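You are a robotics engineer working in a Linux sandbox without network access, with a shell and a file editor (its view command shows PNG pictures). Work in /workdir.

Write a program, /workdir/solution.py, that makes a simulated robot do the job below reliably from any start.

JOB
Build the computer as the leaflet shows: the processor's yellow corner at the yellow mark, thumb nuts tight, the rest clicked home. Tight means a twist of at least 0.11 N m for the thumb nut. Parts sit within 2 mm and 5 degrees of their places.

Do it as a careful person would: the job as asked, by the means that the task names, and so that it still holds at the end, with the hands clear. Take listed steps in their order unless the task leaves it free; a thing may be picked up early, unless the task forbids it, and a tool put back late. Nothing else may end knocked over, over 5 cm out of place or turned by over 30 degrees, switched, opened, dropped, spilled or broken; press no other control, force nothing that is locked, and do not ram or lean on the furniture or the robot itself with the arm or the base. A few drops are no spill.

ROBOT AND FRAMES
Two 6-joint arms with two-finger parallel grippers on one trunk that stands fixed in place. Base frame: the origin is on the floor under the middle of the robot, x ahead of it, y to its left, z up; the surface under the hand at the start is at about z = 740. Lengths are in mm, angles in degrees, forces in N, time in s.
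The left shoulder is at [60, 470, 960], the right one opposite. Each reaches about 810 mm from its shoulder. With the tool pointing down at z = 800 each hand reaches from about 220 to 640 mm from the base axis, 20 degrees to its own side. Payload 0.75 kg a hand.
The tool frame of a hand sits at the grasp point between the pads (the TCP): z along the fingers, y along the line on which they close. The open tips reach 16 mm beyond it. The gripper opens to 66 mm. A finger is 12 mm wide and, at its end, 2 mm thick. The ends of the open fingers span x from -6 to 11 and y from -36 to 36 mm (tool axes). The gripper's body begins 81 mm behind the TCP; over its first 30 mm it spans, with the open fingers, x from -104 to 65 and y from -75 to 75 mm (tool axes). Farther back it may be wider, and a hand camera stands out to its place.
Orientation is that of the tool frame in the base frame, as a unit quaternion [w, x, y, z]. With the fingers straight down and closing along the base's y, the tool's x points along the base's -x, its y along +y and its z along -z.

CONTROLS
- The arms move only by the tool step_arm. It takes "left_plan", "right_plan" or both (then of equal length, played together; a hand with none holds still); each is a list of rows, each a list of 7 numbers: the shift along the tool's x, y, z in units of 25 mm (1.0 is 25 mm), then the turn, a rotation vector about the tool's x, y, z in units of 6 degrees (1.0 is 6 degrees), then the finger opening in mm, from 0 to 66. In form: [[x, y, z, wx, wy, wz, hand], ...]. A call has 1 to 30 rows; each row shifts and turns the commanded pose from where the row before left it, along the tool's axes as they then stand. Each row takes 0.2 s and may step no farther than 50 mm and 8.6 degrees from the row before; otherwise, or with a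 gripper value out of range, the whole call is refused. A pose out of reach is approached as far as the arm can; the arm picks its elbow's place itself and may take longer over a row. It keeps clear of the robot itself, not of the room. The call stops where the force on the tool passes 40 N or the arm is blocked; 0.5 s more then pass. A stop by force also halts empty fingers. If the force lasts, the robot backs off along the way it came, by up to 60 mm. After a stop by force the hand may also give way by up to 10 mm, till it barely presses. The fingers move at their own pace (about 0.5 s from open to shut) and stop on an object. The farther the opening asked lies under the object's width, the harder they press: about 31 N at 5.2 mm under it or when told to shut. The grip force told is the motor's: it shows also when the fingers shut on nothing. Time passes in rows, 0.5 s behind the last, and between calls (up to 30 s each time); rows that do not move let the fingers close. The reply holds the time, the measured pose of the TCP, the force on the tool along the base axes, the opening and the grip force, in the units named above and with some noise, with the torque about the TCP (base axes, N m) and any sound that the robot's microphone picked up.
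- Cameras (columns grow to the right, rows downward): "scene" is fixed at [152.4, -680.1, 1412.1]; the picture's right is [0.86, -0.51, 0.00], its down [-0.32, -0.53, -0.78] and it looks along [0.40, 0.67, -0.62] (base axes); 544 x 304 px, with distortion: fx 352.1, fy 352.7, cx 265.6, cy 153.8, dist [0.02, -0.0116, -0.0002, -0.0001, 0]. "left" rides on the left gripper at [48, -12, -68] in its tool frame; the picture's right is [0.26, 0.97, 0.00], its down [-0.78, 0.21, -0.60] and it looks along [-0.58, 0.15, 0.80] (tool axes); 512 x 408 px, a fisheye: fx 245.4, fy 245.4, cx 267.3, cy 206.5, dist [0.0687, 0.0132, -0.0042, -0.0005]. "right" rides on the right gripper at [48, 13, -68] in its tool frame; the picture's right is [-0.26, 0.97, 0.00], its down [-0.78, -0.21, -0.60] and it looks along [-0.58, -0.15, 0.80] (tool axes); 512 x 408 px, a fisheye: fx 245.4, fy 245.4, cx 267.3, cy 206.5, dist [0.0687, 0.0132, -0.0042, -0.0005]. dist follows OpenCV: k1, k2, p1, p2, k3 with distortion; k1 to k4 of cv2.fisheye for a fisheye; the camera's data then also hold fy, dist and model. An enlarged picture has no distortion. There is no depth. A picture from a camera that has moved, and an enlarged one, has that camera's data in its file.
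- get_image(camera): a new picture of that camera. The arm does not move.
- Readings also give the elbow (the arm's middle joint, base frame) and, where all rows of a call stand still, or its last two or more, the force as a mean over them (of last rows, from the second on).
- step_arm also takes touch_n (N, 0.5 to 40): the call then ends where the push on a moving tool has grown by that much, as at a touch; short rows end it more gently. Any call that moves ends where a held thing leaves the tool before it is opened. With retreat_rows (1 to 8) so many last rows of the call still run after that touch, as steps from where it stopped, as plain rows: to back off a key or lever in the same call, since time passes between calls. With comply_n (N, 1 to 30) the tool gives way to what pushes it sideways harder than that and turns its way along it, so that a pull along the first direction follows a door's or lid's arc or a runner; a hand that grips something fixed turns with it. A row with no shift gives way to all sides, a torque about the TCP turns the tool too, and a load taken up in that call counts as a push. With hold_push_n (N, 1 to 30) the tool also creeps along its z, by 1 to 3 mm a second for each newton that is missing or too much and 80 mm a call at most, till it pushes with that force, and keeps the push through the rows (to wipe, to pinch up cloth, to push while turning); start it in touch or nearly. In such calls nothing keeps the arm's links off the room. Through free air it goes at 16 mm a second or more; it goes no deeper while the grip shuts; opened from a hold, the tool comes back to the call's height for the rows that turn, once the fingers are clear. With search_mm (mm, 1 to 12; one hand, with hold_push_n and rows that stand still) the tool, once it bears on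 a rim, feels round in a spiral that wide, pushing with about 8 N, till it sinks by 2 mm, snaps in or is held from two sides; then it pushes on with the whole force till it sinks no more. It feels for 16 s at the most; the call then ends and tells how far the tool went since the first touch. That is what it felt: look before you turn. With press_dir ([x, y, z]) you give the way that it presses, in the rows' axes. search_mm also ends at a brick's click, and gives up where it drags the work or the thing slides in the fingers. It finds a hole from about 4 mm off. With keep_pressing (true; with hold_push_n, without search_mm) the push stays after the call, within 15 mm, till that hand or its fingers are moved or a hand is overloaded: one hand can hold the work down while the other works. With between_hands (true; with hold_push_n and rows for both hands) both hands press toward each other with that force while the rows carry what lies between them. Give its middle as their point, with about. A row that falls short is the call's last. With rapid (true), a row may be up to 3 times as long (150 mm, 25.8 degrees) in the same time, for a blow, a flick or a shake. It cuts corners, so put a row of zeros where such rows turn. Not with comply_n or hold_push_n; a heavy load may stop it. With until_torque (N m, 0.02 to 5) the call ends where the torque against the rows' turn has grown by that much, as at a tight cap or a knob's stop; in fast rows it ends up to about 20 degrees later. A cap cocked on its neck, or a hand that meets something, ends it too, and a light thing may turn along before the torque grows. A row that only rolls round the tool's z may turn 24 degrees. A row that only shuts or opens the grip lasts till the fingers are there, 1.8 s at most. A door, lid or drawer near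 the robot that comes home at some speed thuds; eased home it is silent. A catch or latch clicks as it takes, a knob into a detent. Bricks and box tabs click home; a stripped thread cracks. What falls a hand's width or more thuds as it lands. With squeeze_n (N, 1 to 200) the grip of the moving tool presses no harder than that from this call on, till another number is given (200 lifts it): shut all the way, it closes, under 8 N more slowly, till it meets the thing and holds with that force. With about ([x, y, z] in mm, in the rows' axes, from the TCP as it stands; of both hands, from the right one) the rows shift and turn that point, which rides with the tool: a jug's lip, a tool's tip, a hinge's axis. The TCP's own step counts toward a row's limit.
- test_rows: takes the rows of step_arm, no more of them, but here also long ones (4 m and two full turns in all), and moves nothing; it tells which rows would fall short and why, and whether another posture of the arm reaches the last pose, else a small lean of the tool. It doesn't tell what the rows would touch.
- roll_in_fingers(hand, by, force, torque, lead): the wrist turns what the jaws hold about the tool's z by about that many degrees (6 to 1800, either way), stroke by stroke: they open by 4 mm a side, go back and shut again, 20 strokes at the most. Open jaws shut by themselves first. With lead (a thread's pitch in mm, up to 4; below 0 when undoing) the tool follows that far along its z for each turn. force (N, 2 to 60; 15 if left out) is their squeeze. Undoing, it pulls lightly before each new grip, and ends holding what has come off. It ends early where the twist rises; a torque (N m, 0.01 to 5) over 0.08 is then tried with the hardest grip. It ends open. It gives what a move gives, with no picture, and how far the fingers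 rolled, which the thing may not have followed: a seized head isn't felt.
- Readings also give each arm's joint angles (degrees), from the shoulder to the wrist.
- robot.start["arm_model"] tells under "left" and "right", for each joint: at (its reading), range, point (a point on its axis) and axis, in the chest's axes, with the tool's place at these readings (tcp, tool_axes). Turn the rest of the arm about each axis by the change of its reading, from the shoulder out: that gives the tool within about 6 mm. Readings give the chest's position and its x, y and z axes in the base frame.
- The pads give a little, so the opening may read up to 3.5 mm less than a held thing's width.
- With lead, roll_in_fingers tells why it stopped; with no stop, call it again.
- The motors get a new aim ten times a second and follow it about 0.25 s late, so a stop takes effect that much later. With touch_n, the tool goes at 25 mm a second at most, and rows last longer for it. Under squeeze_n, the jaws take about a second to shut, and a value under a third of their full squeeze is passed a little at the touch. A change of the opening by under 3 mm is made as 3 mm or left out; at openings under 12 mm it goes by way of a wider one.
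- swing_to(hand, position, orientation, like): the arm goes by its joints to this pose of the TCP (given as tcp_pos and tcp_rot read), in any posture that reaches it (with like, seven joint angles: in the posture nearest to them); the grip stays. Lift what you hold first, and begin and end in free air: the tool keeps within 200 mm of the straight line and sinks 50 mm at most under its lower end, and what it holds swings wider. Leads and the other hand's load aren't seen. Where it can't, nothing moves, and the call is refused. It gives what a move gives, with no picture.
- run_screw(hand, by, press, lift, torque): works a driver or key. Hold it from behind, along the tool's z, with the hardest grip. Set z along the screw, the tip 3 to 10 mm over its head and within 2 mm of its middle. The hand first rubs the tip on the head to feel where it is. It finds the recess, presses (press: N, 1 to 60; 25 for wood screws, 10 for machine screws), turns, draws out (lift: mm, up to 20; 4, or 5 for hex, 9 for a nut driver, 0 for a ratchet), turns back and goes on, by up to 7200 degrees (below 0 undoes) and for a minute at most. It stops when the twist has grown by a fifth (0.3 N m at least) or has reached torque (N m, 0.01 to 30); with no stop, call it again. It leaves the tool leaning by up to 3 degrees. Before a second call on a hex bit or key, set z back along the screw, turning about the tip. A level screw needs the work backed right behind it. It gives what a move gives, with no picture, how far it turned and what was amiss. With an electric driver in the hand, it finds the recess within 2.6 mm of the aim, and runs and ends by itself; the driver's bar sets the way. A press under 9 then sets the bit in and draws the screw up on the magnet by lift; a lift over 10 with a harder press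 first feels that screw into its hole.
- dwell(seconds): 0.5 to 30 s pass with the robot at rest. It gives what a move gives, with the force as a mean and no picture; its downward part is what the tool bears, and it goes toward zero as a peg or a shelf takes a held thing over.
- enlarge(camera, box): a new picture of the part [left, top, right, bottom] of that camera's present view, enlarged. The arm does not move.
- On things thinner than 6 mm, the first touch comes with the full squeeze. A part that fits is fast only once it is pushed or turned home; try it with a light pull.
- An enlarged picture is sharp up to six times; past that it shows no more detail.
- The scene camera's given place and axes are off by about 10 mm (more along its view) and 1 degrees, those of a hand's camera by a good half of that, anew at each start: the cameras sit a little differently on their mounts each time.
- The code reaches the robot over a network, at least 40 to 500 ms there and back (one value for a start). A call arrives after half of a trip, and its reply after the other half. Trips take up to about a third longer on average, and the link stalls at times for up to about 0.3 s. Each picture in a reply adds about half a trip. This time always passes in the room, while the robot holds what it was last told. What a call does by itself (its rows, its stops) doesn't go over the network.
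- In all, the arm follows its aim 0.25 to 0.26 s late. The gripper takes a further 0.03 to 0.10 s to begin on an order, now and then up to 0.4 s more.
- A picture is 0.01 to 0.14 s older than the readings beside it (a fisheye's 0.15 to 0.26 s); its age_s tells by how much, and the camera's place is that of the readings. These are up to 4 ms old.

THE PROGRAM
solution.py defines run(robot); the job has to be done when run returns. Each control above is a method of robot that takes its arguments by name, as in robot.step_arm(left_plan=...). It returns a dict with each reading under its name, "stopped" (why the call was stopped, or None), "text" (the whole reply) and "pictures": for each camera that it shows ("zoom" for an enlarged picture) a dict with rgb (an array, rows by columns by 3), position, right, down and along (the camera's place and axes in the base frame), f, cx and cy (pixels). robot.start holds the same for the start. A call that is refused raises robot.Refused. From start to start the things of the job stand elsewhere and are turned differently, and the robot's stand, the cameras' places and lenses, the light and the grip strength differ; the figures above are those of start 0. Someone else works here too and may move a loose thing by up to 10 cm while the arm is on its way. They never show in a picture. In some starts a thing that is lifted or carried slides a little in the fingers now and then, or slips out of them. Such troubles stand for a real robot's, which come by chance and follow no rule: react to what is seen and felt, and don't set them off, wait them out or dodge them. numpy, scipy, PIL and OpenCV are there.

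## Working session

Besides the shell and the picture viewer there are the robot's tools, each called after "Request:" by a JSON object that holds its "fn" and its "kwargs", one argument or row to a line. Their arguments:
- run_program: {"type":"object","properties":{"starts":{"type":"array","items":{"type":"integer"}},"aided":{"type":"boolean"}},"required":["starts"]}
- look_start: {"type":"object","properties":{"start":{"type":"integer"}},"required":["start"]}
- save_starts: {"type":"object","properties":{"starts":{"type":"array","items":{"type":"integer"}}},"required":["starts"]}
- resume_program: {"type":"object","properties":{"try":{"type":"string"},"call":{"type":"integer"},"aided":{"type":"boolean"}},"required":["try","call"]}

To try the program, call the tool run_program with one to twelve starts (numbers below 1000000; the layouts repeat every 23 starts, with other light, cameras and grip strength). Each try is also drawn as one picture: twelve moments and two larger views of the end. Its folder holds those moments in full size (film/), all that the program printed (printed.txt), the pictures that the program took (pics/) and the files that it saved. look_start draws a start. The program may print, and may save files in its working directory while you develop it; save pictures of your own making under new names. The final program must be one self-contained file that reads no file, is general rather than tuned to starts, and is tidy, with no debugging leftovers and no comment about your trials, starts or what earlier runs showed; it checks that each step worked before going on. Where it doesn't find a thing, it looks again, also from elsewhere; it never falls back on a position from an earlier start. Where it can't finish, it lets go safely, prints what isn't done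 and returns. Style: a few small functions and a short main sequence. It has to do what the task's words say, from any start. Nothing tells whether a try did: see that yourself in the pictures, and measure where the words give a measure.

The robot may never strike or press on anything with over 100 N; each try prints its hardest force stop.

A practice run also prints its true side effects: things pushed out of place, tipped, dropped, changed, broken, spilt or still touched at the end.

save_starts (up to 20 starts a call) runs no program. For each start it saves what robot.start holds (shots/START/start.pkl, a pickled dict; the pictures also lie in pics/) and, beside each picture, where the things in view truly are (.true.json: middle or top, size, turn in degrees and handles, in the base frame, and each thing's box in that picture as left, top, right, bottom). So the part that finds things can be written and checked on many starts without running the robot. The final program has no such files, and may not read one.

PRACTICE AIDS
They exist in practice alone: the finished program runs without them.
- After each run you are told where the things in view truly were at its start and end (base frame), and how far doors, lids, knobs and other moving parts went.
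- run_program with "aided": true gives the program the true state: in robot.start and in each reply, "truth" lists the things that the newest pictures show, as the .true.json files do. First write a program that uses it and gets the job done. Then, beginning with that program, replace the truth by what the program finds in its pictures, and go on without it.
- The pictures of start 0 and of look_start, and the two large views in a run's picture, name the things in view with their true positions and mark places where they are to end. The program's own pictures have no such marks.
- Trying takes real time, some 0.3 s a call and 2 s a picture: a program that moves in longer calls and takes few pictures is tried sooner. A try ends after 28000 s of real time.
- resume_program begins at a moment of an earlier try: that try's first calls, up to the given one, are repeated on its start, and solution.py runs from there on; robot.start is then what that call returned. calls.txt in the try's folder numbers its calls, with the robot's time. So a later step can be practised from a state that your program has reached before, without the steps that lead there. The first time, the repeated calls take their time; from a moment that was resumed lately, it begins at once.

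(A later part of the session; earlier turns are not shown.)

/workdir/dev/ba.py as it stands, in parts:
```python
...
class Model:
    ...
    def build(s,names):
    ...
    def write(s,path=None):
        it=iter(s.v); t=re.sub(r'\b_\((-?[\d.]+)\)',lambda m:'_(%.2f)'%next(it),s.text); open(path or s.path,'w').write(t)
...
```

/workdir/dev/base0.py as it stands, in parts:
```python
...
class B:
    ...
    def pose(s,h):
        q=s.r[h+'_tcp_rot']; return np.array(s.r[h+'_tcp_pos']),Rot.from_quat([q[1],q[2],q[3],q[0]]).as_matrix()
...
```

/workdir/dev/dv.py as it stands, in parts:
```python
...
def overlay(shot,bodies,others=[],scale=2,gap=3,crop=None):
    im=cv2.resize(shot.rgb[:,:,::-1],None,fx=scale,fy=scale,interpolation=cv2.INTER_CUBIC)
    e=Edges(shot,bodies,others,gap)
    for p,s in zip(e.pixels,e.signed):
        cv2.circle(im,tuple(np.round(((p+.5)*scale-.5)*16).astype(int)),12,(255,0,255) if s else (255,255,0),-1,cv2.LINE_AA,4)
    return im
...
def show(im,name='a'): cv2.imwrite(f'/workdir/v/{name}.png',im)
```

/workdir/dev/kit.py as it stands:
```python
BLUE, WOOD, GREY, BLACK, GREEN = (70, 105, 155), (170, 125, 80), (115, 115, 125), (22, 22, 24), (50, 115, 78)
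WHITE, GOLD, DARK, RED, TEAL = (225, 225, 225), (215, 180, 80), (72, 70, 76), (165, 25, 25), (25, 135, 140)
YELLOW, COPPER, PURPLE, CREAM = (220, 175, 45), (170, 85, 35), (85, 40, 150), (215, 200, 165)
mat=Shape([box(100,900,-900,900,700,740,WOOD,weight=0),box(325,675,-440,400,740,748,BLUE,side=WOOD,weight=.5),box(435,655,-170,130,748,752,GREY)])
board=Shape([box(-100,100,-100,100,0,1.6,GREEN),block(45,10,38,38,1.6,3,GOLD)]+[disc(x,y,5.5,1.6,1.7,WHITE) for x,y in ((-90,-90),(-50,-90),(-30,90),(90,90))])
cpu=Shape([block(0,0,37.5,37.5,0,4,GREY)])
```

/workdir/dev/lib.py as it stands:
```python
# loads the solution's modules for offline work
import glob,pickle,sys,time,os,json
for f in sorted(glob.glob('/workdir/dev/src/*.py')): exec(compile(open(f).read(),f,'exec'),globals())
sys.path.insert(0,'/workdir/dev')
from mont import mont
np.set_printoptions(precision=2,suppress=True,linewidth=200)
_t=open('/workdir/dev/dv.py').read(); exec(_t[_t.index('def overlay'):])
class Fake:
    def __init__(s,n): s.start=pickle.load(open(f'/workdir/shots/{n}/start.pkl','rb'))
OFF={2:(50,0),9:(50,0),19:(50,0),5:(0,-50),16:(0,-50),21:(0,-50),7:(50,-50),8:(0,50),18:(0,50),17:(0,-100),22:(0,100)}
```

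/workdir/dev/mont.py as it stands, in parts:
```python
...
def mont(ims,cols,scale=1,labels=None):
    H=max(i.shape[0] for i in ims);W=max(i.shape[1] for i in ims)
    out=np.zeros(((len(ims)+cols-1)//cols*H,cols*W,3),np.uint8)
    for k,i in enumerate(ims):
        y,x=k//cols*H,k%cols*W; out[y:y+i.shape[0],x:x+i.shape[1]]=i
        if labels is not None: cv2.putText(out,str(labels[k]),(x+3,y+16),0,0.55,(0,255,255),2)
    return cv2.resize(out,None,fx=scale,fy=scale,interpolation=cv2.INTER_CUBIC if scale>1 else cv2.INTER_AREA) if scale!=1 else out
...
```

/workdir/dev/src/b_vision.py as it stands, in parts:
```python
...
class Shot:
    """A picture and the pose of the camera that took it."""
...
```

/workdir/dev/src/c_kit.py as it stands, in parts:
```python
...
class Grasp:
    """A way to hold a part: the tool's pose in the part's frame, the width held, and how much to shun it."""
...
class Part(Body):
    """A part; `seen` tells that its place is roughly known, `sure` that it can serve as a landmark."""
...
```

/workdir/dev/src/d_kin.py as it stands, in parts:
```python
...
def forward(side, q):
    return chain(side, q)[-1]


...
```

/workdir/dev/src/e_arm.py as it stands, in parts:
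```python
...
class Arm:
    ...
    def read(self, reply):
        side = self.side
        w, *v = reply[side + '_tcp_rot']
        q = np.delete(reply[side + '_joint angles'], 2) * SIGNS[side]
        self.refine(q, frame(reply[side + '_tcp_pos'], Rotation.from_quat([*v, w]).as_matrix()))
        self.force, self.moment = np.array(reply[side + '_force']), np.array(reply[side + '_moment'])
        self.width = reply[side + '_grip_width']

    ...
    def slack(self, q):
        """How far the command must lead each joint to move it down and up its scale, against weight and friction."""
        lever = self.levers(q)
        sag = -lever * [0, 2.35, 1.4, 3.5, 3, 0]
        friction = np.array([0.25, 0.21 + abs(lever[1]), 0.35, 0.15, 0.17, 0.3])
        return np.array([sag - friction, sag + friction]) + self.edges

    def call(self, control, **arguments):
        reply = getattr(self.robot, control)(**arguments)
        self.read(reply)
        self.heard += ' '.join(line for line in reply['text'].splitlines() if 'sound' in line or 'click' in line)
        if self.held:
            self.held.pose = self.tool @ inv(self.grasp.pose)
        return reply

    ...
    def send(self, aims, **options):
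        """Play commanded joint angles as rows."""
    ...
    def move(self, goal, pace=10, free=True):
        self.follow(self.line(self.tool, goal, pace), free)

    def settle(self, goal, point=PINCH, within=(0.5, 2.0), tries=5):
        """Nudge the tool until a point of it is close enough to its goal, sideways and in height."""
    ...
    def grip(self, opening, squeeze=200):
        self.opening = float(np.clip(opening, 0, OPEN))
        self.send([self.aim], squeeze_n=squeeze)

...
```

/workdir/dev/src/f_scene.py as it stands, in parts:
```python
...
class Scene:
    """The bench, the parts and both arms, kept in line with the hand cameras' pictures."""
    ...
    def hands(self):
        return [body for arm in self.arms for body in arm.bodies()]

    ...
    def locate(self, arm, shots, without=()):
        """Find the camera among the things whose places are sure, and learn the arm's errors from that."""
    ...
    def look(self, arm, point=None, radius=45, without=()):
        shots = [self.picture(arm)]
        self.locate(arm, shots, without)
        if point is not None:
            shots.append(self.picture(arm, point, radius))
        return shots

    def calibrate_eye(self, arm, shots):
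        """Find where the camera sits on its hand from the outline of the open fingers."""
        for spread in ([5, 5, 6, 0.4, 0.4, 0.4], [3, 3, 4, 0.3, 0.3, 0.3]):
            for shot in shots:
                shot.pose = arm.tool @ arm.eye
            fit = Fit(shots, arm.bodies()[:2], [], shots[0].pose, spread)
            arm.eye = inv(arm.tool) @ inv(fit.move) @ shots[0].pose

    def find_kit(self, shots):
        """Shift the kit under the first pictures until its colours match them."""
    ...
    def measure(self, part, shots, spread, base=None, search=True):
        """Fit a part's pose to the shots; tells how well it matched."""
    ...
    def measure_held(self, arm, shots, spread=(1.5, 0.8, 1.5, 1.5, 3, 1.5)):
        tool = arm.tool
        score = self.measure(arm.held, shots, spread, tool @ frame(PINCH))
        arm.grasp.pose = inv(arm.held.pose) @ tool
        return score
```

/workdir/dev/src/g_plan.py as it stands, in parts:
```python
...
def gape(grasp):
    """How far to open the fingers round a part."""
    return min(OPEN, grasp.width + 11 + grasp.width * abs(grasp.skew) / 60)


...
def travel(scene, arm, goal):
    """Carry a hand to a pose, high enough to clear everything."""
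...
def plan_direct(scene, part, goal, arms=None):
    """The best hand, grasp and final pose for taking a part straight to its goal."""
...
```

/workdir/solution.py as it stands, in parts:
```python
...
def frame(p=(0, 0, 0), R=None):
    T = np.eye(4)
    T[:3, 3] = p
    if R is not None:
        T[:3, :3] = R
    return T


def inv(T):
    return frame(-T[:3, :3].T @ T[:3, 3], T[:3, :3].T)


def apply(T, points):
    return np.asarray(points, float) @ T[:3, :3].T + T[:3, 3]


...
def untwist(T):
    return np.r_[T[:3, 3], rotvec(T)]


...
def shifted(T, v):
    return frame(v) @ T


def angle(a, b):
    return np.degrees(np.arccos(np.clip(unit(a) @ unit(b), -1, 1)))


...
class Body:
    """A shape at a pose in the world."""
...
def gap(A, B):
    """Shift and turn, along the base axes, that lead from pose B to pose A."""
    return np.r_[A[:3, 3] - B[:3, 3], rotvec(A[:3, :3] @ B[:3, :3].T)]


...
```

View /workdir/start0/pics/000_scene.png

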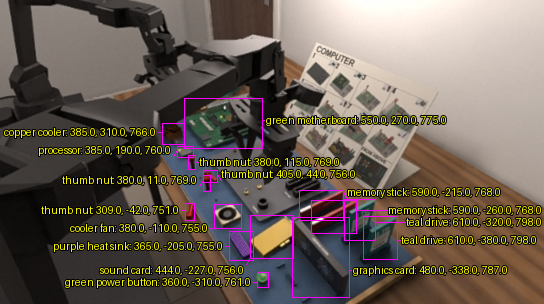

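```bash
cd /workdir; ls runs v; cat dev/dv.py dev/mont.py dev/t10.py; cat dev/e5.py; ls runs/*/pics | head -60
```

```text
runs:
002_start1
004_start4
005_start6
006_start6
007_start29
008_start4
009_start29
010_start1
010_start29
010_start3

v:
a.png
scene_a.png
# development helpers
import pickle,sys,time,os
D='/workdir/dev/'
for f in ('geom.py','vision.py','kit.py'):
    if os.path.exists(D+f): exec(compile(open(D+f).read(),D+f,'exec'),globals())
from mont import mont
np.set_printoptions(precision=2,suppress=True,linewidth=200)
def overlay(shot,bodies,others=[],scale=2,gap=3,crop=None):
    im=cv2.resize(shot.rgb[:,:,::-1],None,fx=scale,fy=scale,interpolation=cv2.INTER_CUBIC)
    e=Edges(shot,bodies,others,gap)
    for p,s in zip(e.pixels,e.signed):
        cv2.circle(im,tuple(np.round(((p+.5)*scale-.5)*16).astype(int)),12,(255,0,255) if s else (255,255,0),-1,cv2.LINE_AA,4)
    return im
def ortho(shots,z,x0,x1,y0,y1,ppm,grid=10,mask_dark=False,plane='z'):
    xs=np.arange(x0,x1,1/ppm); ys=np.arange(y0,y1,1/ppm)
    A,Bb=np.meshgrid(xs,ys,indexing='ij'); C=np.full(A.shape,z,float)
    P=np.stack({'z':(A,Bb,C),'x':(C,Bb,A),'y':(Bb,C,A)}[plane],-1)
    out=np.zeros((*A.shape,3),np.uint8)
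    for s in shots:
        uv=s.project(P); ok=s.inside(uv,1)
        im=cv2.remap(s.rgb[:,:,::-1].copy(),uv.astype(np.float32),None,cv2.INTER_CUBIC)
        out[ok]=im[ok]
    if grid:
        for x in np.arange(np.ceil(x0/grid)*grid,x1,grid):
            r=int(round((x-x0)*ppm)); 
            if r<len(out): out[r,::4]=(0,255,255)
        for y in np.arange(np.ceil(y0/grid)*grid,y1,grid):
            c=int(round((y-y0)*ppm)); 
            if c<out.shape[1]: out[::4,c]=(0,255,255)
        if plane!='z': out=out[::-1].copy()
        for x in np.arange(np.ceil(x0/grid)*grid,x1,grid):
            r=int(round((x-x0)*ppm)); r=r if plane=='z' else len(out)-1-r
            cv2.putText(out,'%g'%x,(0,r+4),0,.42,(255,255,255),1,cv2.LINE_AA)
        for y in np.arange(np.ceil(y0/grid)*grid,y1,grid): cv2.putText(out,'%g'%y,(int(round((y-y0)*ppm))-12,11),0,.42,(255,255,255),1,cv2.LINE_AA)
    return out
def show(im,name='a'): cv2.imwrite(f'/workdir/v/{name}.png',im)
import sys,pickle,cv2,numpy as np
def mont(ims,cols,scale=1,labels=None):
    H=max(i.shape[0] for i in ims);W=max(i.shape[1] for i in ims)
    out=np.zeros(((len(ims)+cols-1)//cols*H,cols*W,3),np.uint8)
    for k,i in enumerate(ims):
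        y,x=k//cols*H,k%cols*W; out[y:y+i.shape[0],x:x+i.shape[1]]=i
        if labels is not None: cv2.putText(out,str(labels[k]),(x+3,y+16),0,0.55,(0,255,255),2)
    return cv2.resize(out,None,fx=scale,fy=scale,interpolation=cv2.INTER_CUBIC if scale>1 else cv2.INTER_AREA) if scale!=1 else out
if __name__=='__main__':
    S=pickle.load(open(sys.argv[1],'rb')); idx=list(eval(sys.argv[2])); cols=int(sys.argv[3]); sc=float(sys.argv[4]) if len(sys.argv)>4 else 1
    cv2.imwrite('/workdir/v/a.png',mont([S[i]['rgb'][:,:,::-1] for i in idx],cols,sc,idx))
exec(open('/workdir/dev/ba.py').read())
S=pickle.load(open('/workdir/runs/007_start29/shots.pkl','rb')); P=pickle.load(open('poses29.pkl','rb'))
def best(pt,n=8):
    pt=apply(KIT,pt); out=[]
    for i,s in enumerate(S):
        if s['box'] is None: continue
        sh=Shot(s,P[i//6*6]); uv=sh.project(pt)
        if sh.inside(uv,40): out.append((-sh.f[0]/np.linalg.norm(pt-sh.pose[:3,3]),i,uv))
    out.sort(key=lambda a:a[0]); seen=set(); r=[]
    for o in out:
        if o[1]//6 not in seen: seen.add(o[1]//6); r.append(o)
    return r[:n]
def crops(pt,rad,n=8,bodies=None,px=300):
    ims=[];lab=[]
    for k,i,uv in best(pt,n):
        sh=Shot(S[i],P[i//6*6]); r=-k*rad; sc=px/2/r
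        A=np.array([[sc,0,px/2-sc*uv[0]],[0,sc,px/2-sc*uv[1]]])
        im=cv2.warpAffine(sh.rgb[:,:,::-1].copy(),A,(px,px),flags=cv2.INTER_CUBIC)
        im=(255*(im/255.)**.7).astype(np.uint8)
        if bodies:
            e=Edges(sh,bodies,[],6/sc)
            for p in e.pixels@A[:,:2].T+A[:,2]: cv2.circle(im,tuple(np.round(p*16).astype(int)),10,(255,0,255),-1,cv2.LINE_AA,4)
        ims.append(im); lab.append(i)
    return ims,lab
if __name__=='__main__':
    bod=None
    if len(sys.argv)>3:
        M=Model(sys.argv[3]); g=M.env(M.v); shape={n:Shape(g[n]()) for n in NAMES}; bod=[Body(shape[n],KIT@frame(p)) for n,p in HOME]
    ims=[];lab=[]
    for pt,rad in eval(sys.argv[1]):
        a,b=crops(pt,rad,int(sys.argv[2]),bod); a+=[np.zeros((300,300,3),np.uint8)]*(int(sys.argv[2])-len(a)); b+=['']*(int(sys.argv[2])-len(b)); ims+=a;lab+=b
    show(mont(ims,int(sys.argv[2]),1,lab))
import pickle,time
np.set_printoptions(precision=2,suppress=True,linewidth=200)
class A:
    def __init__(s,robot,h): s.robot=robot; s.h=h; s.take(robot.start); s.cmd=s.T.copy(); s.g=66; s.log=[]
    def take(s,r):
        s.r=r; h=s.h; q=r[h+'_tcp_rot']; s.T=frame(r[h+'_tcp_pos'],Rotation.from_quat([*q[1:],q[0]]).as_matrix())
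        s.qr=np.array(r[h+'_joint angles'])[[0,1,3,4,5,6]]*SIGNS[h]; s.q=inverse(h,s.T,s.qr)
    def rep(s,tag):
        e=inverse(s.h,s.cmd,s.q)-s.q; s.log.append((tag,s.q.copy(),e,s.r[s.h+'_force'],s.r[s.h+'_moment'],s.qr.copy()))
        if tag[0]!='_': print(tag,'t%.1f'%s.r['time_s'],s.q.round(1),'e',e,'d',gap(s.cmd,s.T)[:3].round(1),s.r[s.h+'_force'],s.r['stopped'] or '')
    def swing(s,T,tag='swing'):
        q=Rotation.from_matrix(T[:3,:3]).as_quat(); like=np.insert(inverse(s.h,T)*SIGNS[s.h],2,0)
        s.take(s.robot.swing_to(hand=s.h,position=T[:3,3].tolist(),orientation=[q[3],*q[:3]],like=like.tolist())); s.cmd=T; s.rep(tag)
    def to(s,T,n=1,tag='',still=0,**k):
        rows=[];c=s.cmd
        for i in range(n):
            nx=between(s.cmd,T,(i+1)/n); d=untwist(inv(c)@nx); rows.append([*map(float,d[:3]/25),*map(float,d[3:]/6),s.g]); c=nx
        rows+=[[0,0,0,0,0,0,s.g]]*still
        s.take(s.robot.step_arm(**{s.h+'_plan':rows},**k)); s.cmd=T; s.rep(tag)
def run(robot):
    rng=np.random.default_rng(1); logs={}
    for h in ('left','right'):
        a=A(robot,h); s=1 if h=='left' else -1; logs[h]=a.log
        for p,az,tilt,roll in (((380,300,900),-30,0,0),((250,350,920),-30,0,90),((380,100,900),-50,0,-60),((560,250,900),0,15,0),((600,100,900),-40,35,0),((600,20,900),-40,50,0),((587,32,900),0,45,0),((500,30,900),-90,45,0),((380,100,1000),-50,70,0)):
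            T=frame((p[0],p[1]*s,p[2]),aimed(az*s,tilt,roll*s)); a.swing(T,'_s'); q0=inverse(h,T)
            for sg in (1,-1):
                d=np.array([1,1,1,1,1,1.])*sg
                a.to(forward(h,q0-d*[2,2.5,2,3,3,3]),2,'_x'); a.to(forward(h,q0+d*[1,1,1,1,1,1]),4,'_%+d'%sg)
        a.swing(frame((250,300*s,1000),aimed(-30*s,0)),'_s')
    a=A(robot,'left'); a.g=0
    T=frame((570,20,810),aimed(-40,35)); a.swing(shifted(T,(0,0,80))); a.to(T,5,'down')
    a.to(shifted(T,(0,0,-45)),6,'touch',touch_n=5); z0=a.T[2,3]
    for F in (8,16,24):
        a.to(a.cmd,1,'hold%d'%F,still=9,hold_push_n=F,press_dir=(a.T[:3,:3].T@-Z).tolist()); print(a.T[:3,3],a.r['left_moment'],a.r['text'].split('\n')[-1])
    a.to(shifted(a.cmd,(0,0,80)),4,'up'); a.swing(shifted(T,(0,0,20)))
    a.to(shifted(T,(0,0,-25)),6,'down',still=2); c=a.cmd.copy()
    for dz in (10,20,30,40,50):
        a.to(shifted(c,(0,0,-dz)),2,'dz%d'%dz,still=3); print(a.T[:3,3],a.r['left_moment'])
        if a.r['stopped']: break
    c=a.cmd.copy()
    for d in ((6,6,0),(12,12,0),(24,24,0),(0,0,0)):
        a.to(shifted(c,d),2,'side',still=3); print(a.T[:3,3],a.r['left_moment'])
    a.to(shifted(a.cmd,(0,0,120)),6,'up'); logs['press']=a.log
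    pickle.dump(logs,open('log.pkl','wb'))
runs/002_start1/pics:
000_left.json
000_left.png
000_right.json
000_right.png
000_scene.json
000_scene.png

runs/004_start4/pics:
000_left.json
000_left.png
000_right.json
000_right.png
000_scene.json
000_scene.png
001_zoom.json
001_zoom.png
002_zoom.json
002_zoom.png
003_zoom.json
003_zoom.png
004_zoom.json
004_zoom.png
005_zoom.json
005_zoom.png
006_zoom.json
006_zoom.png
007_zoom.json
007_zoom.png
008_zoom.json
008_zoom.png

runs/005_start6/pics:
000_left.json
000_left.png
000_right.json
000_right.png
000_scene.json
000_scene.png
055_left.json
055_left.png

runs/006_start6/pics:
000_left.json
000_left.png
000_right.json
000_right.png
000_scene.json
000_scene.png
004_left.json
004_left.png
005_zoom.json
005_zoom.png
010_left.json
010_left.png
011_zoom.json
011_zoom.png
015_left.json
015_left.png
017_zoom.json
```

```bash
cd /workdir/dev; python t10.py "[((-120,135,25),35),((-115,330,20),70),((92,302,10),45),((-30,-110,20),30)]" 5
```

```text
(no output)
```

View /workdir/v/a.png

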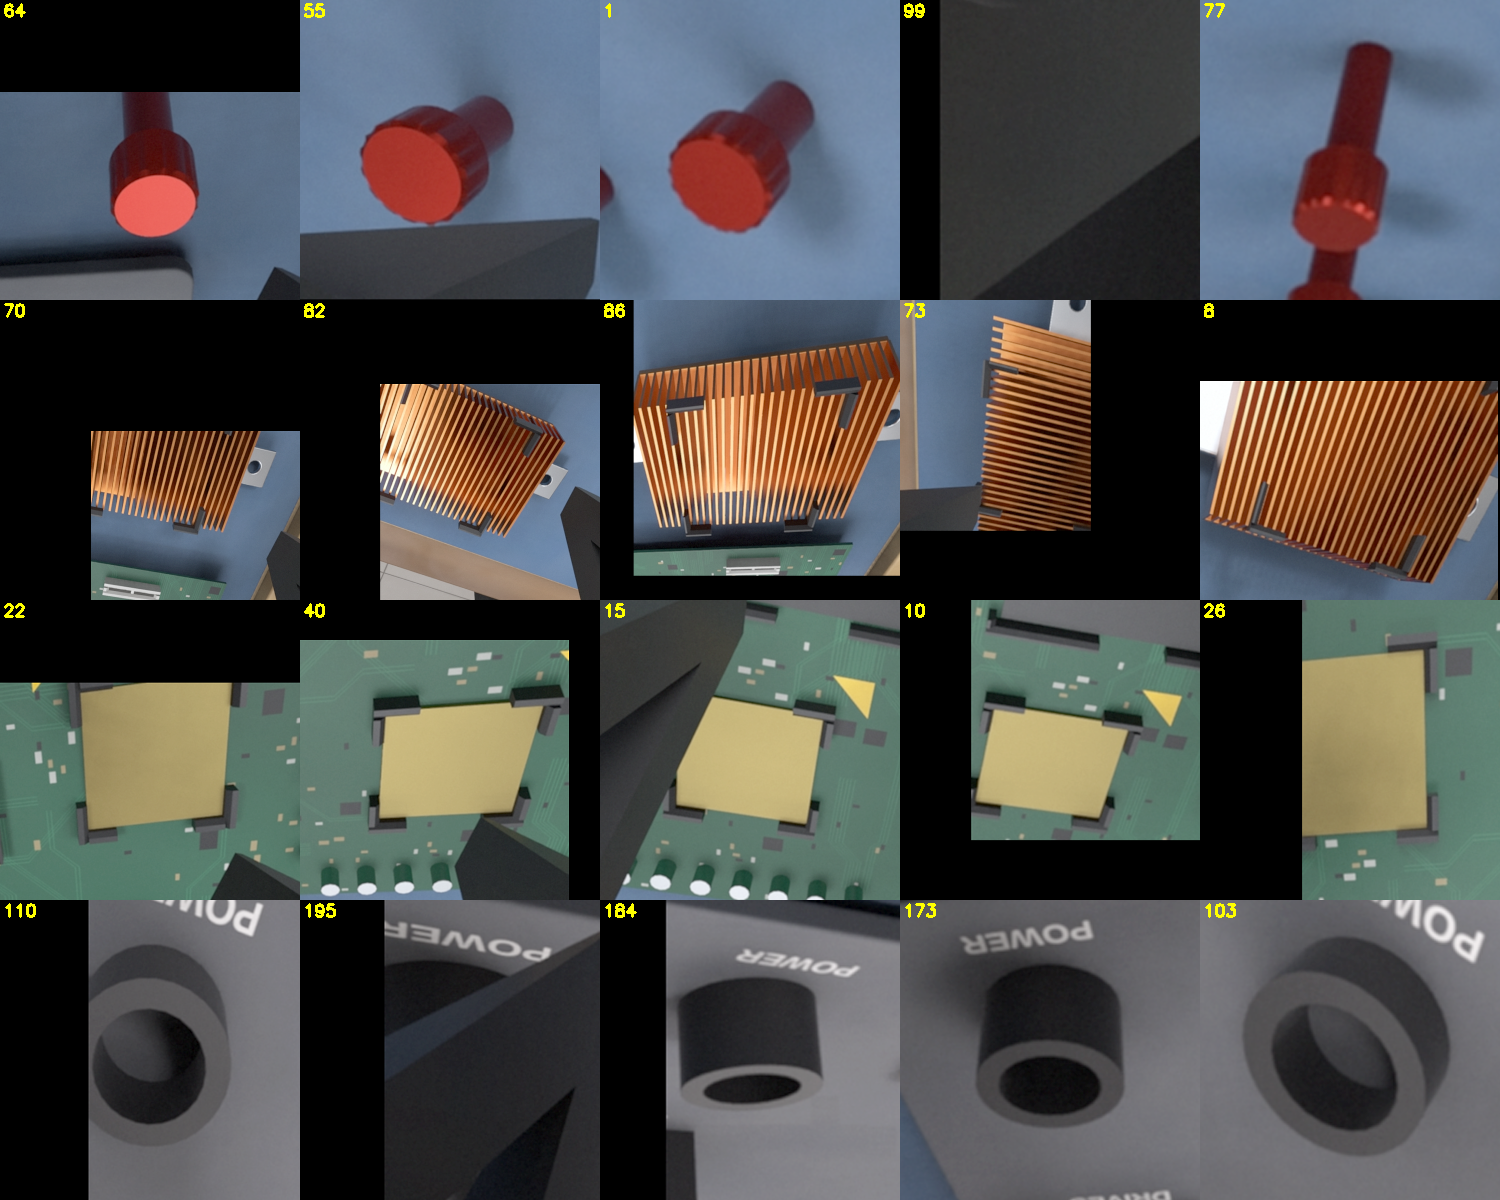

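```bash
cd /workdir; head -c 900 shots/29/pics/000_left.true.json; echo; head -20 runs/006_start6/calls.txt | cut -c1-220; cat runs/007_start29/printed.txt | head -20 | cut -c1-300; python - <<'E'
import pickle
s=pickle.load(open('/workdir/shots/29/start.pkl','rb')); print(s.keys()); print(s['text'][-600:])
E
```

```text
{"time_s": 0.0, "things": [{"name": "green motherboard", "centre": [550.0, 270.0, 775.0], "size": [200.0, 200.0, 30.0], "yaw": -90.0, "tilt": 0, "foot_top_z": [760.0, 790.0], "box": [251, 167, 360, 269]}, {"name": "processor", "centre": [385.0, 190.0, 760.0], "size": [38.0, 38.0, 4.0], "yaw": -90.0, "tilt": 0, "foot_top_z": [758.0, 762.0], "box": [285, 114, 318, 144]}, {"name": "copper cooler", "centre": [385.0, 310.0, 766.0], "size": [120.0, 55.0, 37.0], "yaw": -90.0, "tilt": 0, "foot_top_z": [748.0, 785.0], "box": [335, 125, 407, 176]}, {"name": "thumb nut", "centre": [380.0, 115.0, 769.0], "size": [18.0, 18.0, 43.0], "yaw": -90.0, "tilt": 0, "foot_top_z": [748.0, 791.0], "box": [243, 109, 257, 128]}, {"name": "thumb nut", "centre": [380.0, 63.0, 769.0], "size": [18.0, 18.0, 43.0], "yaw": -90.0, "tilt": 0, "foot_top_z": [748.0, 791.0], "box": [201, 102, 217, 121]}, {"name": "thumb nut"
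1 2.2 s step_arm
2 2.9 s step_arm
3 4.0 s dwell
4 4.0 s get_image
5 4.1 s enlarge
6 5.5 s step_arm
7 6.3 s step_arm
8 7.4 s dwell
9 7.4 s get_image
10 7.5 s enlarge
11 8.7 s step_arm
12 9.5 s step_arm
13 10.5 s dwell
14 10.6 s get_image
15 10.7 s enlarge
16 16.5 s step_arm
17 17.2 s step_arm
18 18.3 s dwell
19 18.4 s get_image
20 18.4 s enlarge
{'name': 'green motherboard', 'centre': [550.0, 270.0, 775.0], 'size': [200.0, 200.0, 30.0], 'yaw': -90.0, 'tilt': 0, 'foot_top_z': [760.0, 790.0]}
{'name': 'processor', 'centre': [385.0, 190.0, 760.0], 'size': [38.0, 38.0, 4.0], 'yaw': -90.0, 'tilt': 0, 'foot_top_z': [758.0, 762.0]}
{'name': 'copper cooler', 'centre': [385.0, 310.0, 766.0], 'size': [120.0, 55.0, 37.0], 'yaw': -90.0, 'tilt': 0, 'foot_top_z': [748.0, 785.0]}
{'name': 'thumb nut', 'centre': [318.0, -50.0, 753.0], 'size': [18.0, 18.0, 43.0], 'yaw': -169.0, 'tilt': 101, 'foot_top_z': [740.0, 766.0]}
{'name': 'cooler fan', 'centre': [380.0, -110.0, 755.0], 'size': [50.0, 50.0, 15.0], 'yaw': -90.0, 'tilt': 0, 'foot_top_z': [748.0, 763.0]}
{'name': 'purple heat sink', 'centre': [365.0, -205.0, 755.0], 'size': [72.0, 22.0, 14.0], 'yaw': -90.0, 'tilt': 0, 'foot_top_z': [748.0, 762.0]}
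{'name': 'memory stick', 'centre': [590.0, -260.0, 768.0], 'size': [7.0, 133.0, 36.0], 'yaw': -90.0, 'tilt': 0, 'foot_top_z': [750.0, 786.0]}
{'name': 'graphics card', 'centre': [480.0, -337.0, 787.0], 'size': [163.0, 18.0, 75.0], 'yaw': -90.0, 'tilt': 0, 'foot_top_z': [750.0, 825.0]}
{'name': 'sound card', 'centre': [415.0, -341.0, 780.0], 'size': [108.0, 18.0, 61.0], 'yaw': -90.0, 'tilt': 0, 'foot_top_z': [750.0, 811.0]}
{'name': 'teal drive', 'centre': [610.0, -380.0, 798.0], 'size': [7.0, 70.0, 100.0], 'yaw': -90.0, 'tilt': 0, 'foot_top_z': [748.0, 848.0]}
{'name': 'green power button', 'centre': [360.0, -310.0, 761.0], 'size': [24.0, 24.0, 26.0], 'yaw': -90.0, 'tilt': 0, 'foot_top_z': [748.0, 774.0]}
dict_keys(['stopped', 'text', 'time_s', 'left_tcp_pos', 'left_tcp_rot', 'left_force', 'left_moment', 'left_grip_width', 'left_grasp_force', 'left_joint angles', 'left_elbow', 'right_tcp_pos', 'right_tcp_rot', 'right_force', 'right_moment', 'right_grip_width', 'right_grasp_force', 'right_joint angles', 'right_elbow', 'chest position', 'chest axes', 'pictures', 'arm_model'])
eft_force: [-0.4, -0.1, -0.2]
left_moment: [-0.02, 0.01, 0.0]
left_grip_width: 65.9
left_grasp_force: 0.0
left_joint angles: [52.2, 18.4, 0.0, 73.4, 0.0, 89.4, 52.0]
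left_elbow: [152.0, 351.0, 1226.0]
right_tcp_pos: [334.6, -250.3, 1074.7]
right_tcp_rot: [-0.008, -0.001, 1.0, -0.005]
right_force: [-0.3, 0.5, 0.2]
right_moment: [-0.01, -0.01, -0.01]
right_grip_width: 65.9
right_grasp_force: 0.1
right_joint angles: [38.6, -0.7, 0.0, 88.1, 0.1, 93.8, 38.4]
right_elbow: [104.1, -435.1, 1261.1]
chest position: [-0.2, 0.1, 960.0]
chest axes: [[1.0, 0.0004, 0.0], [-0.0004, 1.0, 0.0], [0.0, 0.0, 1.0]]
```

```bash
cd /workdir/dev; cat > h.py <<'E'


# ======== development harness
import pickle, base64, traceback, time, zlib
np.set_printoptions(precision=2,suppress=True,linewidth=200)
class Counted:
    def __init__(s, robot, n): s._r=robot; s.n=n; s.start=robot.start; s.Refused=robot.Refused; s.last=robot.start; s.t=0; s.truth={}
    def __getattr__(s,k):
        f=getattr(s._r,k)
        def g(**a):
            s.n+=1
            r=f(**a)
            if 'time_s' in r: s.last=r; s.t=r['time_s']
            extra=[l for l in r['text'].split('\n') if l.strip() and not l.startswith(('left_','right_','time_s','chest'))]
            if extra and k not in ('get_image','enlarge'): print('   #%d %s:'%(s.n,k),' | '.join(extra)[:260])
            if 'truth' in r: s.truth=r['truth']
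            return r
        return g
def get_state(scene):
    ix={id(p):i for i,p in enumerate(scene.parts)}
    arms=[dict({k:v for k,v in vars(a).items() if k not in ('robot','held','grasp','sample')},sample=dict(a.sample,rgb=np.zeros(a.sample['rgb'].shape[:2]+(0,))),held=ix.get(id(a.held)),grasp=dict(vars(a.grasp)) if a.grasp else None) for a in scene.arms]
    parts=[{k:v for k,v in vars(p).items() if k not in ('shape','kind')} for p in scene.parts]
    rest={k:v for k,v in vars(scene).items() if k not in ('robot','arms','parts','bench','leaflet')}
    return pickle.dumps((arms,parts,rest))
def set_state(blob,robot=None):
    arms,parts,rest=pickle.loads(blob)
    scene=Scene.__new__(Scene); scene.robot=robot; vars(scene).update(rest)
    scene.bench, scene.leaflet = Body(BENCH, frame()), Body(LEAFLET, frame())
    scene.parts=[Part(kind, home) for kind in KINDS.values() for home in kind.homes]
    for p,d in zip(scene.parts,parts): vars(p).update(d)
    scene.arms=[]
    for d in arms:
        a=Arm.__new__(Arm); vars(a).update(d); a.robot=robot
        a.held=None if d['held'] is None else scene.parts[d['held']]
        if d['grasp']: a.grasp=Grasp.__new__(Grasp); vars(a.grasp).update(d['grasp'])
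        scene.arms.append(a)
    return scene
LOG=[]; CK={}; G={}
def snap(label,shots=()):
    sc=G['scene']
    LOG.append((sc.robot.n,label,[({k:v for k,v in vars(s).items() if k not in ('slopes','rgb')},cv2.imencode('.jpg',s.rgb,[1,96])[1]) for s in shots],get_state(sc)))
def say(*a):
    r=G['scene'].robot; print('[%d %.0fs]'%(r.n,r.t),*[round(float(x),2) if isinstance(x,(float,np.floating)) else x for x in a])
def checkpoint(name):
    sc=G['scene']
    sc.arms[0].call('dwell',seconds=0.5)
    CK[name]=(sc.robot.n,get_state(sc)); say('checkpoint',name)
def run(robot):
    try:
        if RESUME:
            n,blob=pickle.loads(zlib.decompress(base64.b64decode(RESUME)))
            r=Counted(robot,n); G['scene']=set_state(blob,r)
        else:
            r=Counted(robot,0); G['scene']=Scene(r)
        experiment(G['scene'])
    except Exception: traceback.print_exc(limit=-4); print(traceback.format_exc(limit=-4))
    finally:
        say('end'); pickle.dump(LOG,open('log.pkl','wb')); pickle.dump(CK,open('ck.pkl','wb'))
E
cat > build.py <<'E'
# python build.py experiment.py [run-folder checkpoint]
import sys,glob,pickle,base64,zlib
src=''.join(open(f).read() for f in sorted(glob.glob('/workdir/dev/src/*.py')))
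res=None
if len(sys.argv)>2:
    d=glob.glob('/workdir/runs/%s*'%sys.argv[2])[0]; ck=pickle.load(open(d+'/ck.pkl','rb'))[sys.argv[3]]
    res=base64.b64encode(zlib.compress(pickle.dumps(ck))); print('resume',d.split('/')[-1],'call',ck[0])
open('/workdir/solution.py','w').write(src+open('/workdir/dev/h.py').read()+'RESUME=%r\n'%res+open(sys.argv[1]).read())
E
cat > vw.py <<'E'
# python vw.py run 'indices' cols [scale] [raw]   : overlays of logged looks
exec(open('/workdir/dev/lib.py').read()); exec(open('/workdir/dev/h.py').read())
def load(run): return pickle.load(open(glob.glob('/workdir/runs/%s*'%run)[0]+'/log.pkl','rb'))
def unpack(entry):
    n,label,shots,state=entry; out=[]
    for d,j in shots:
        s=Shot.__new__(Shot); vars(s).update(d); s.slopes={}; s.rgb=cv2.imdecode(j,1); out.append(s)
    return set_state(state),out
if __name__=='__main__':
    L=load(sys.argv[1])
    if len(sys.argv)==2:
        print('; '.join('%d:#%d %s'%(i,e[0],e[1]) for i,e in enumerate(L))); sys.exit()
    ims=[];lab=[]; mode=sys.argv[5] if len(sys.argv)>5 else ''
    for i in eval(sys.argv[2]):
        sc,shots=unpack(L[i])
        for s in shots[-1:] if 'z' in mode else shots[:1] if 'w' in mode else shots:
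            k=float(sys.argv[4])*512/max(s.size)
            s0=s.rgb; s.rgb=(255*(s.rgb/255.)**.75).astype(np.uint8)
            if 'r' in mode: im=cv2.resize(s.rgb[:,:,::-1],None,fx=k,fy=k,interpolation=cv2.INTER_CUBIC)
            else: im=overlay(s,[sc.bench]+[p for p in sc.parts if p.seen]+sc.hands(),[],k,7/k)
            ims.append(im); lab.append('%d #%d %s'%(i,L[i][0],L[i][1]))
    show(mont(ims,int(sys.argv[3]),1,lab))
E
cat > src/h_skills.py <<'E'


# ---------------------------------------------------------------- picking and placing

def begin(scene):
    """Find the kit and each camera's place in the first pictures."""
    shots = [Shot(arm.sample, arm.tool @ arm.eye) for arm in scene.arms]
    for arm, shot in zip(scene.arms, shots):
        scene.calibrate_eye(arm, [shot])
        shot.pose = arm.tool @ arm.eye
    scene.find_kit(shots)
    for arm, shot in zip(scene.arms, shots):
        for _ in range(2):
            shot.pose = arm.tool @ arm.eye
            scene.locate(arm, [shot])
        snap('begin', [shot])


def middle(part, pose=None):
    return apply(part.pose if pose is None else pose, part.shape.middle)


def pick(scene, arm, part, grasp, squeeze=200):
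    """Close in on a part with a look at each stage, grip it and lift it."""
    arm.opening = gape(grasp)
    travel(scene, arm, shifted(part.pose @ grasp.pose, 45 * Z))
    for height, spread in ((20, [4, 4, 1, 1, 1, 4]), (0, [1, 1, 0.5, 0.5, 0.5, 1])):
        shots = scene.look(arm, middle(part), part.shape.radius, without=[part])
        score = scene.measure(part, shots, spread)
        say('pick look', score, untwist(part.pose)); snap('pick', shots)
        arm.move(shifted(part.pose @ grasp.pose, height * Z), 6)
    shots = scene.look(arm, without=[part]); snap('down', shots)
    ok = arm.settle(part.pose @ grasp.pose, within=(0.8, 1.0))
    say('at grasp', ok, gap(arm.tool, part.pose @ grasp.pose))
    arm.grip(0, squeeze)
    say('gripped', arm.width, gap(arm.tool, part.pose @ grasp.pose), arm.force)
    arm.held, arm.grasp, part.sure = part, Grasp(inv(part.pose) @ arm.tool, grasp.width, 0), False
    before = arm.grasp.pose
    arm.move(shifted(arm.tool, 25 * Z), 5)
    shots = scene.look(arm, middle(part), part.shape.radius)
    score = scene.measure_held(arm, shots, (2, 2, 2, 3, 4, 3))
    say('lifted', score, arm.width, untwist(before @ inv(arm.grasp.pose)), untwist(part.pose), arm.force); snap('lifted', shots)


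def align(scene, arm, goal, target, radius, within=0.4, tries=5):
    """Bring the held part to a pose, by sight."""
    for _ in range(tries):
        shots = scene.look(arm, target, radius)
        score = scene.measure_held(arm, shots)
        miss = gap(arm.held.pose, goal)
        say('align', score, miss); snap('align', shots)
        if np.hypot(*miss[:2]) < within and abs(miss[2]) < 2 and np.abs(miss[3:]).max() < 0.5:
            return True
        arm.settle(goal @ arm.grasp.pose, inv(arm.grasp.pose)[:3, 3], (0.7 * within, 1.5))
    return False
E
cat > x1.py <<'E'
B=frame((45,40,18))
def experiment(scene):
    begin(scene)
    part=scene.parts[0]
    cost,arm,grasp,end=plan_direct(scene,part,B)
    say(arm.side,cost,untwist(grasp.pose),angle(grasp.pose[:3,2],-Z))
    pick(scene,arm,part,grasp)
    checkpoint('lifted')
    travel(scene,arm,shifted(end,25*Z)@arm.grasp.pose)
    align(scene,arm,shifted(end,15*Z),apply(end,(90,90,5)),40)
    checkpoint('aligned')
E
python build.py x1.py
```

```text
(no output)
```

Request:
{"fn": "run_program", "kwargs": {
  "starts": [29]
}}

```text
start 29: the program ran to its end; ended at 64 s after 50 calls; force stops 0; side effects: pc main is still touched; picture: runs/011_start29/film.png
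truly, at the start (base frame, mm): green motherboard middle [550.0, 270.0, 775.0], turned -90.0 degrees; processor middle [385.0, 190.0, 760.0], turned -90.0 degrees; copper cooler middle [385.0, 310.0, 766.0], turned -90.0 degrees; thumb nut middle [380.0, 115.0, 769.0], turned -90.0 degrees; thumb nut middle [380.0, 63.0, 769.0], turned -90.0 degrees; thumb nut middle [380.0, 11.0, 769.0], turned -90.0 degrees; thumb nut middle [318.0, -50.0, 753.0], turned -169.0 degrees; cooler fan middle [380.0, -110.0, 755.0], turned -90.0 degrees; purple heat sink middle [365.0, -205.0, 755.0], turned -90.0 degrees; memory stick middle [590.0, -215.0, 768.0], turned -90.0 degrees; memory stick middle [590.0, -260.0, 768.0], turned -90.0 degrees; graphics card middle [480.0, -337.0, 787.0], turned -90.0 degrees; sound card middle [415.0, -341.0, 780.0], turned -90.0 degrees; teal drive middle [610.0, -320.0, 798.0], turned -90.0 degrees; teal drive middle [610.0, -380.0, 798.0], turned -90.0 degrees; green power button middle [360.0, -310.0, 761.0], turned -90.0 degrees
truly, at the end (base frame, mm): green motherboard middle [547.0, 20.0, 798.0], turned -90.0 degrees; processor middle [385.0, 190.0, 760.0], turned -90.0 degrees; copper cooler middle [385.0, 310.0, 766.0], turned -90.0 degrees; thumb nut middle [380.0, 115.0, 769.0], turned -90.0 degrees; thumb nut middle [380.0, 63.0, 769.0], turned -90.0 degrees; thumb nut middle [380.0, 11.0, 769.0], turned -90.0 degrees; thumb nut middle [318.0, -50.0, 753.0], turned -173.0 degrees; cooler fan middle [380.0, -110.0, 755.0], turned -90.0 degrees; purple heat sink middle [365.0, -205.0, 755.0], turned -90.0 degrees; memory stick middle [590.0, -215.0, 768.0], turned -90.0 degrees; memory stick middle [590.0, -260.0, 768.0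], turned -90.0 degrees; graphics card middle [480.0, -337.0, 787.0], turned -90.0 degrees; sound card middle [415.0, -341.0, 780.0], turned -90.0 degrees; teal drive middle [610.0, -320.0, 798.0], turned -90.0 degrees; teal drive middle [610.0, -380.0, 798.0], turned -90.0 degrees; green power button middle [360.0, -310.0, 761.0], turned -90.0 degrees
1s] lifted 0.82 23.5 [-0.3   0.17 -0.82  0.01 -0.15  0.01] [ 46.06 291.11  28.89  -0.04   0.9   -0.29] [-0.2  0.3 -4.7]
[14 24s] checkpoint lifted
   #15 step_arm: left joints allow a turn about the tool's z of: [190.0, -150.0]
   #16 step_arm: left joints allow a turn about the tool's z of: [210.0, -130.0]
[18 28s] align 0.79 [-4.96 -1.36  3.28  0.73  0.54 -0.69]
   #19 step_arm: left joints allow a turn about the tool's z of: [220.0, -130.0]
   #20 step_arm: left joints allow a turn about the tool's z of: [220.0, -130.0]
   #21 step_arm: left joints allow a turn about the tool's z of: [210.0, -130.0]
   #22 step_arm: left joints allow a turn about the tool's z of: [210.0, -130.0]
   #23 step_arm: left joints allow a turn about the tool's z of: [220.0, -130.0]
[25 36s] align 0.8 [ 0.62 -0.31 -0.23 -0.17 -0.    0.21]
   #26 step_arm: left joints allow a turn about the tool's z of: [210.0, -130.0]
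   #27 step_arm: left joints allow a turn about the tool's z of: [210.0, -130.0]
   #28 step_arm: left joints allow a turn about the tool's z of: [210.0, -130.0]
   #29 step_arm: left joints allow a turn about the tool's z of: [220.0, -130.0]
   #30 step_arm: left joints allow a turn about the tool's z of: [210.0, -130.0]
[32 43s] align 0.8 [-0.88  1.87 -1.01  0.48  0.1  -0.24]
   #33 step_arm: left joints allow a turn about the tool's z of: [220.0, -130.0]
   #34 step_arm: left joints allow a turn about the tool's z of: [210.0, -130.0]
   #35 step_arm: left joints allow a turn about the tool's z of: [210.0, -130.0]
   #36 step_arm: left joints allow a turn about the tool's z of: [210.0, -130.0]
   #37 step_arm: left joints allow a turn about the tool's z of: [210.0, -130.0]
[39 50s] align 0.81 [-1.01  0.56 -1.51  0.36  0.11 -0.28]
   #40 step_arm: left joints allow a turn about the tool's z of: [220.0, -130.0]
   #41 step_arm: left joints allow a turn about the tool's z of: [220.0, -130.0]
   #42 step_arm: left joints allow a turn about the tool's z of: [210.0, -130.0]
   #43 step_arm: left joints allow a turn about the tool's z of: [220.0, -130.0]
   #44 step_arm: left joints allow a turn about the tool's z of: [220.0, -130.0]
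[46 58s] align 0.8 [ 1.06 -1.59  1.41 -0.44 -0.1   0.34]
   #47 step_arm: left joints allow a turn about the tool's z of: [210.0, -130.0]
   #48 step_arm: left joints allow a turn about the tool's z of: [220.0, -130.0]
   #49 step_arm: left joints allow a turn about the tool's z of: [210.0, -130.0]
[50 64s] checkpoint aligned
[50 64s] end
```

```bash
cd /workdir/dev; sed -i "s/('left_','right_','time_s','chest')/('left_','right_','time_s','chest','left joints allow','right joints allow')/" h.py; grep -v "joints allow" ../runs/011_start29/printed.txt | head -12; python vw.py 011 '[2,3,4,5,7]' 3 1
```

```text
[0 0s] left 0.29 [ 12.12  88.1   24.51   0.   165.     0.  ] 15.0
[4 9s] pick look 0.86 [ 50.07 289.66  11.78  -0.38  -0.    -0.09]
[7 13s] pick look 0.83 [ 50.75 290.14  11.92  -0.4   -0.12  -0.14]
[9 17s] at grasp True [-0.36 -0.63  0.67 -0.14 -0.01 -0.1 ]
[10 18s] gripped 23.5 [-0.7  -0.05 -0.6  -0.16 -0.03 -0.06] [-0.5  0.7  5.5]
[13 21s] lifted 0.82 23.5 [-0.3   0.17 -0.82  0.01 -0.15  0.01] [ 46.06 291.11  28.89  -0.04   0.9   -0.29] [-0.2  0.3 -4.7]
[14 24s] checkpoint lifted
[18 28s] align 0.79 [-4.96 -1.36  3.28  0.73  0.54 -0.69]
[25 36s] align 0.8 [ 0.62 -0.31 -0.23 -0.17 -0.    0.21]
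[32 43s] align 0.8 [-0.88  1.87 -1.01  0.48  0.1  -0.24]
[39 50s] align 0.81 [-1.01  0.56 -1.51  0.36  0.11 -0.28]
[46 58s] align 0.8 [ 1.06 -1.59  1.41 -0.44 -0.1   0.34]
```

View /workdir/v/a.png

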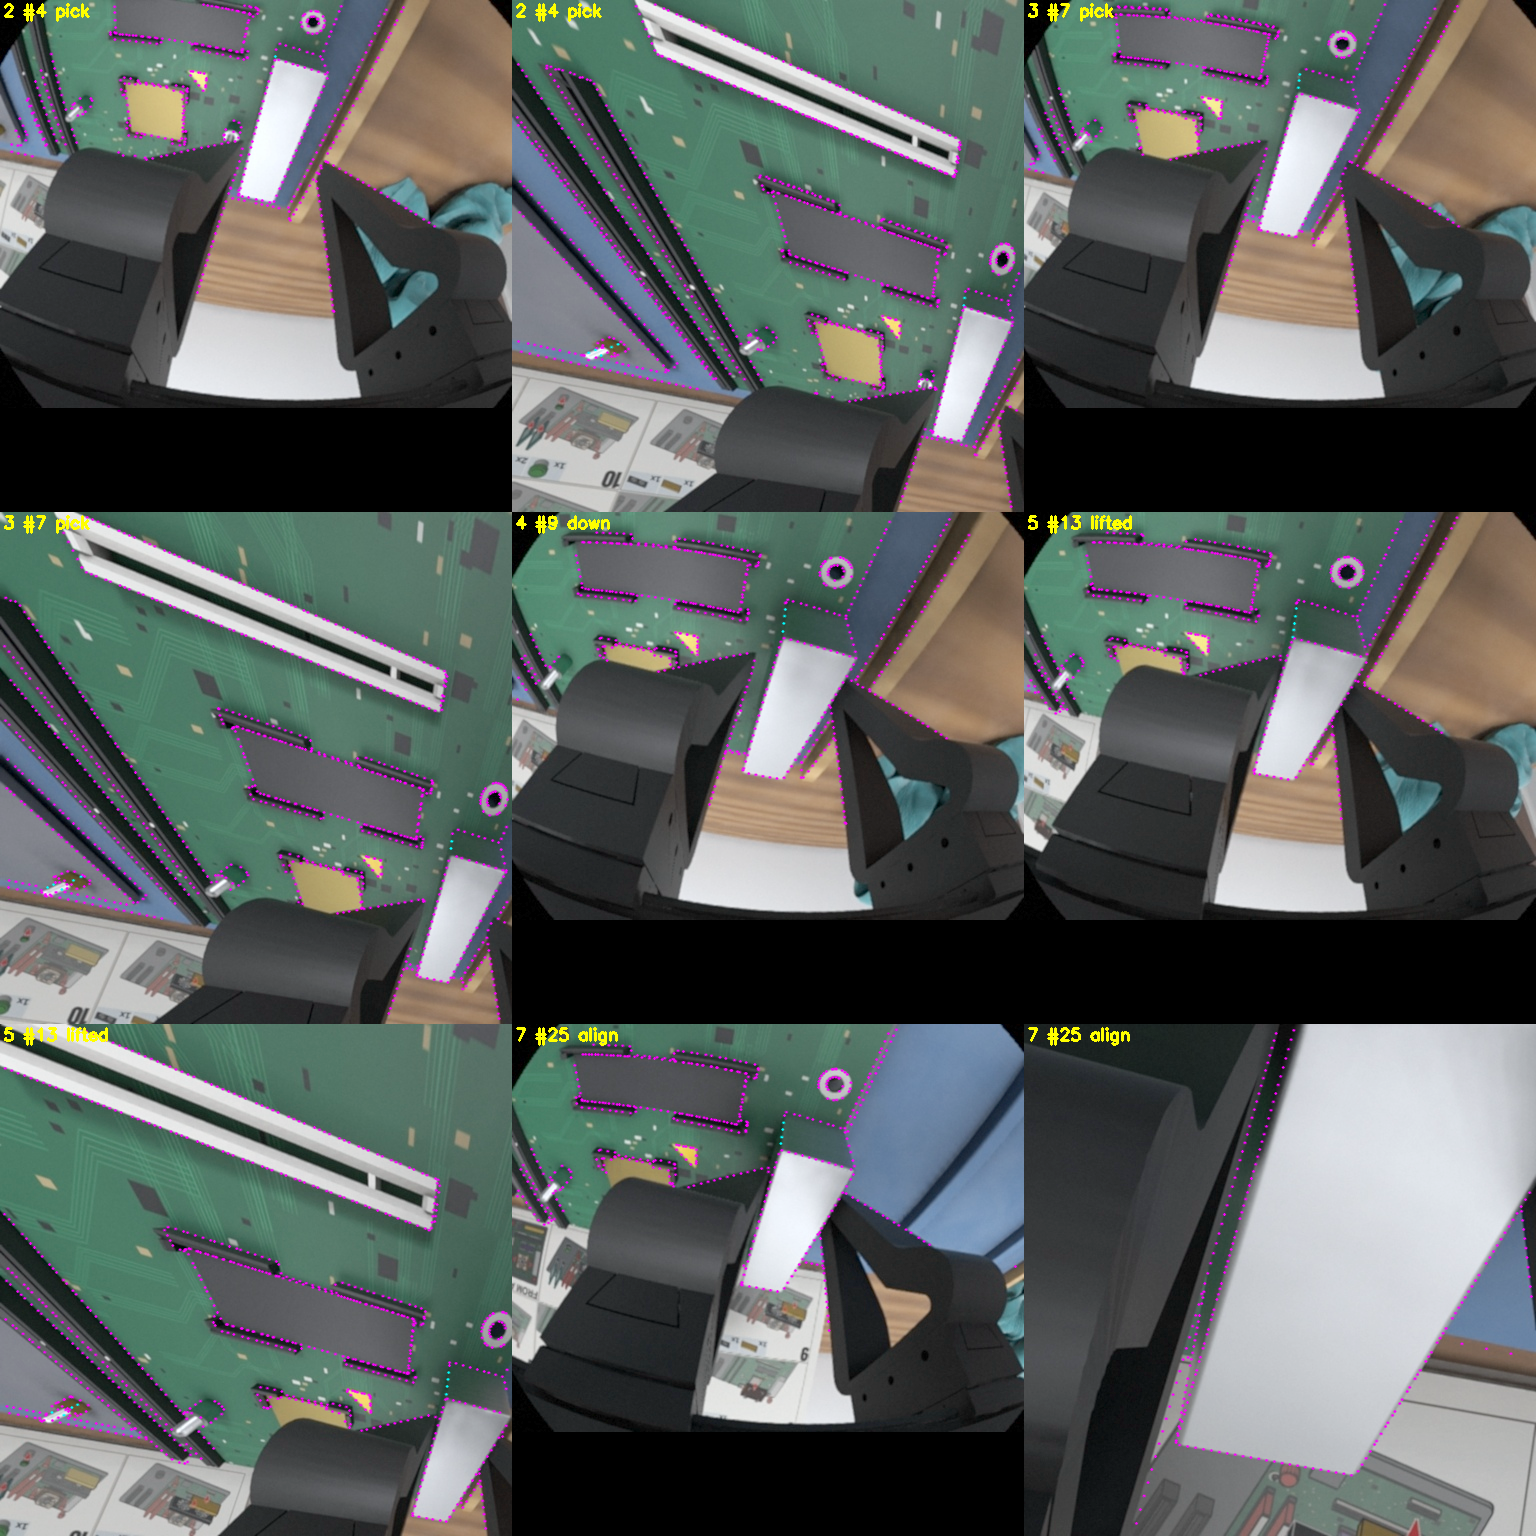

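```bash
cd /workdir/dev; cat > x2.py <<'E'
B=frame((45,40,18))
def experiment(scene):
    arm=scene.arms[0]
    print(scene.robot.start['text']); print({k:v for k,v in arm.sample.items() if k!='rgb'})
    q0=arm.q.copy(); a0=arm.aim.copy(); T0=forward('left',q0)
    print(arm.q,arm.aim-arm.q,arm.edges,arm.slack(arm.q))
    for i in range(4):
        arm.call('dwell',seconds=0.5); print('dwell',arm.q-q0,gap(forward('left',arm.q),T0))
    for i in range(4):
        arm.send([arm.aim]); print('still',arm.q-q0,gap(forward('left',arm.q),T0))
    for j in range(6):
        for d in (.1,.2,.3,.4,.6,.8,.6,.4,.2,0,-.2,-.4,-.6,-.8,-.4,0):
            arm.send([a0+d*np.eye(6)[j]*(2 if j==1 else 1)]); print(j,d,arm.q-q0)
E
python build.py x2.py 011 aligned
```

```text
resume 011_start29 call 50
```

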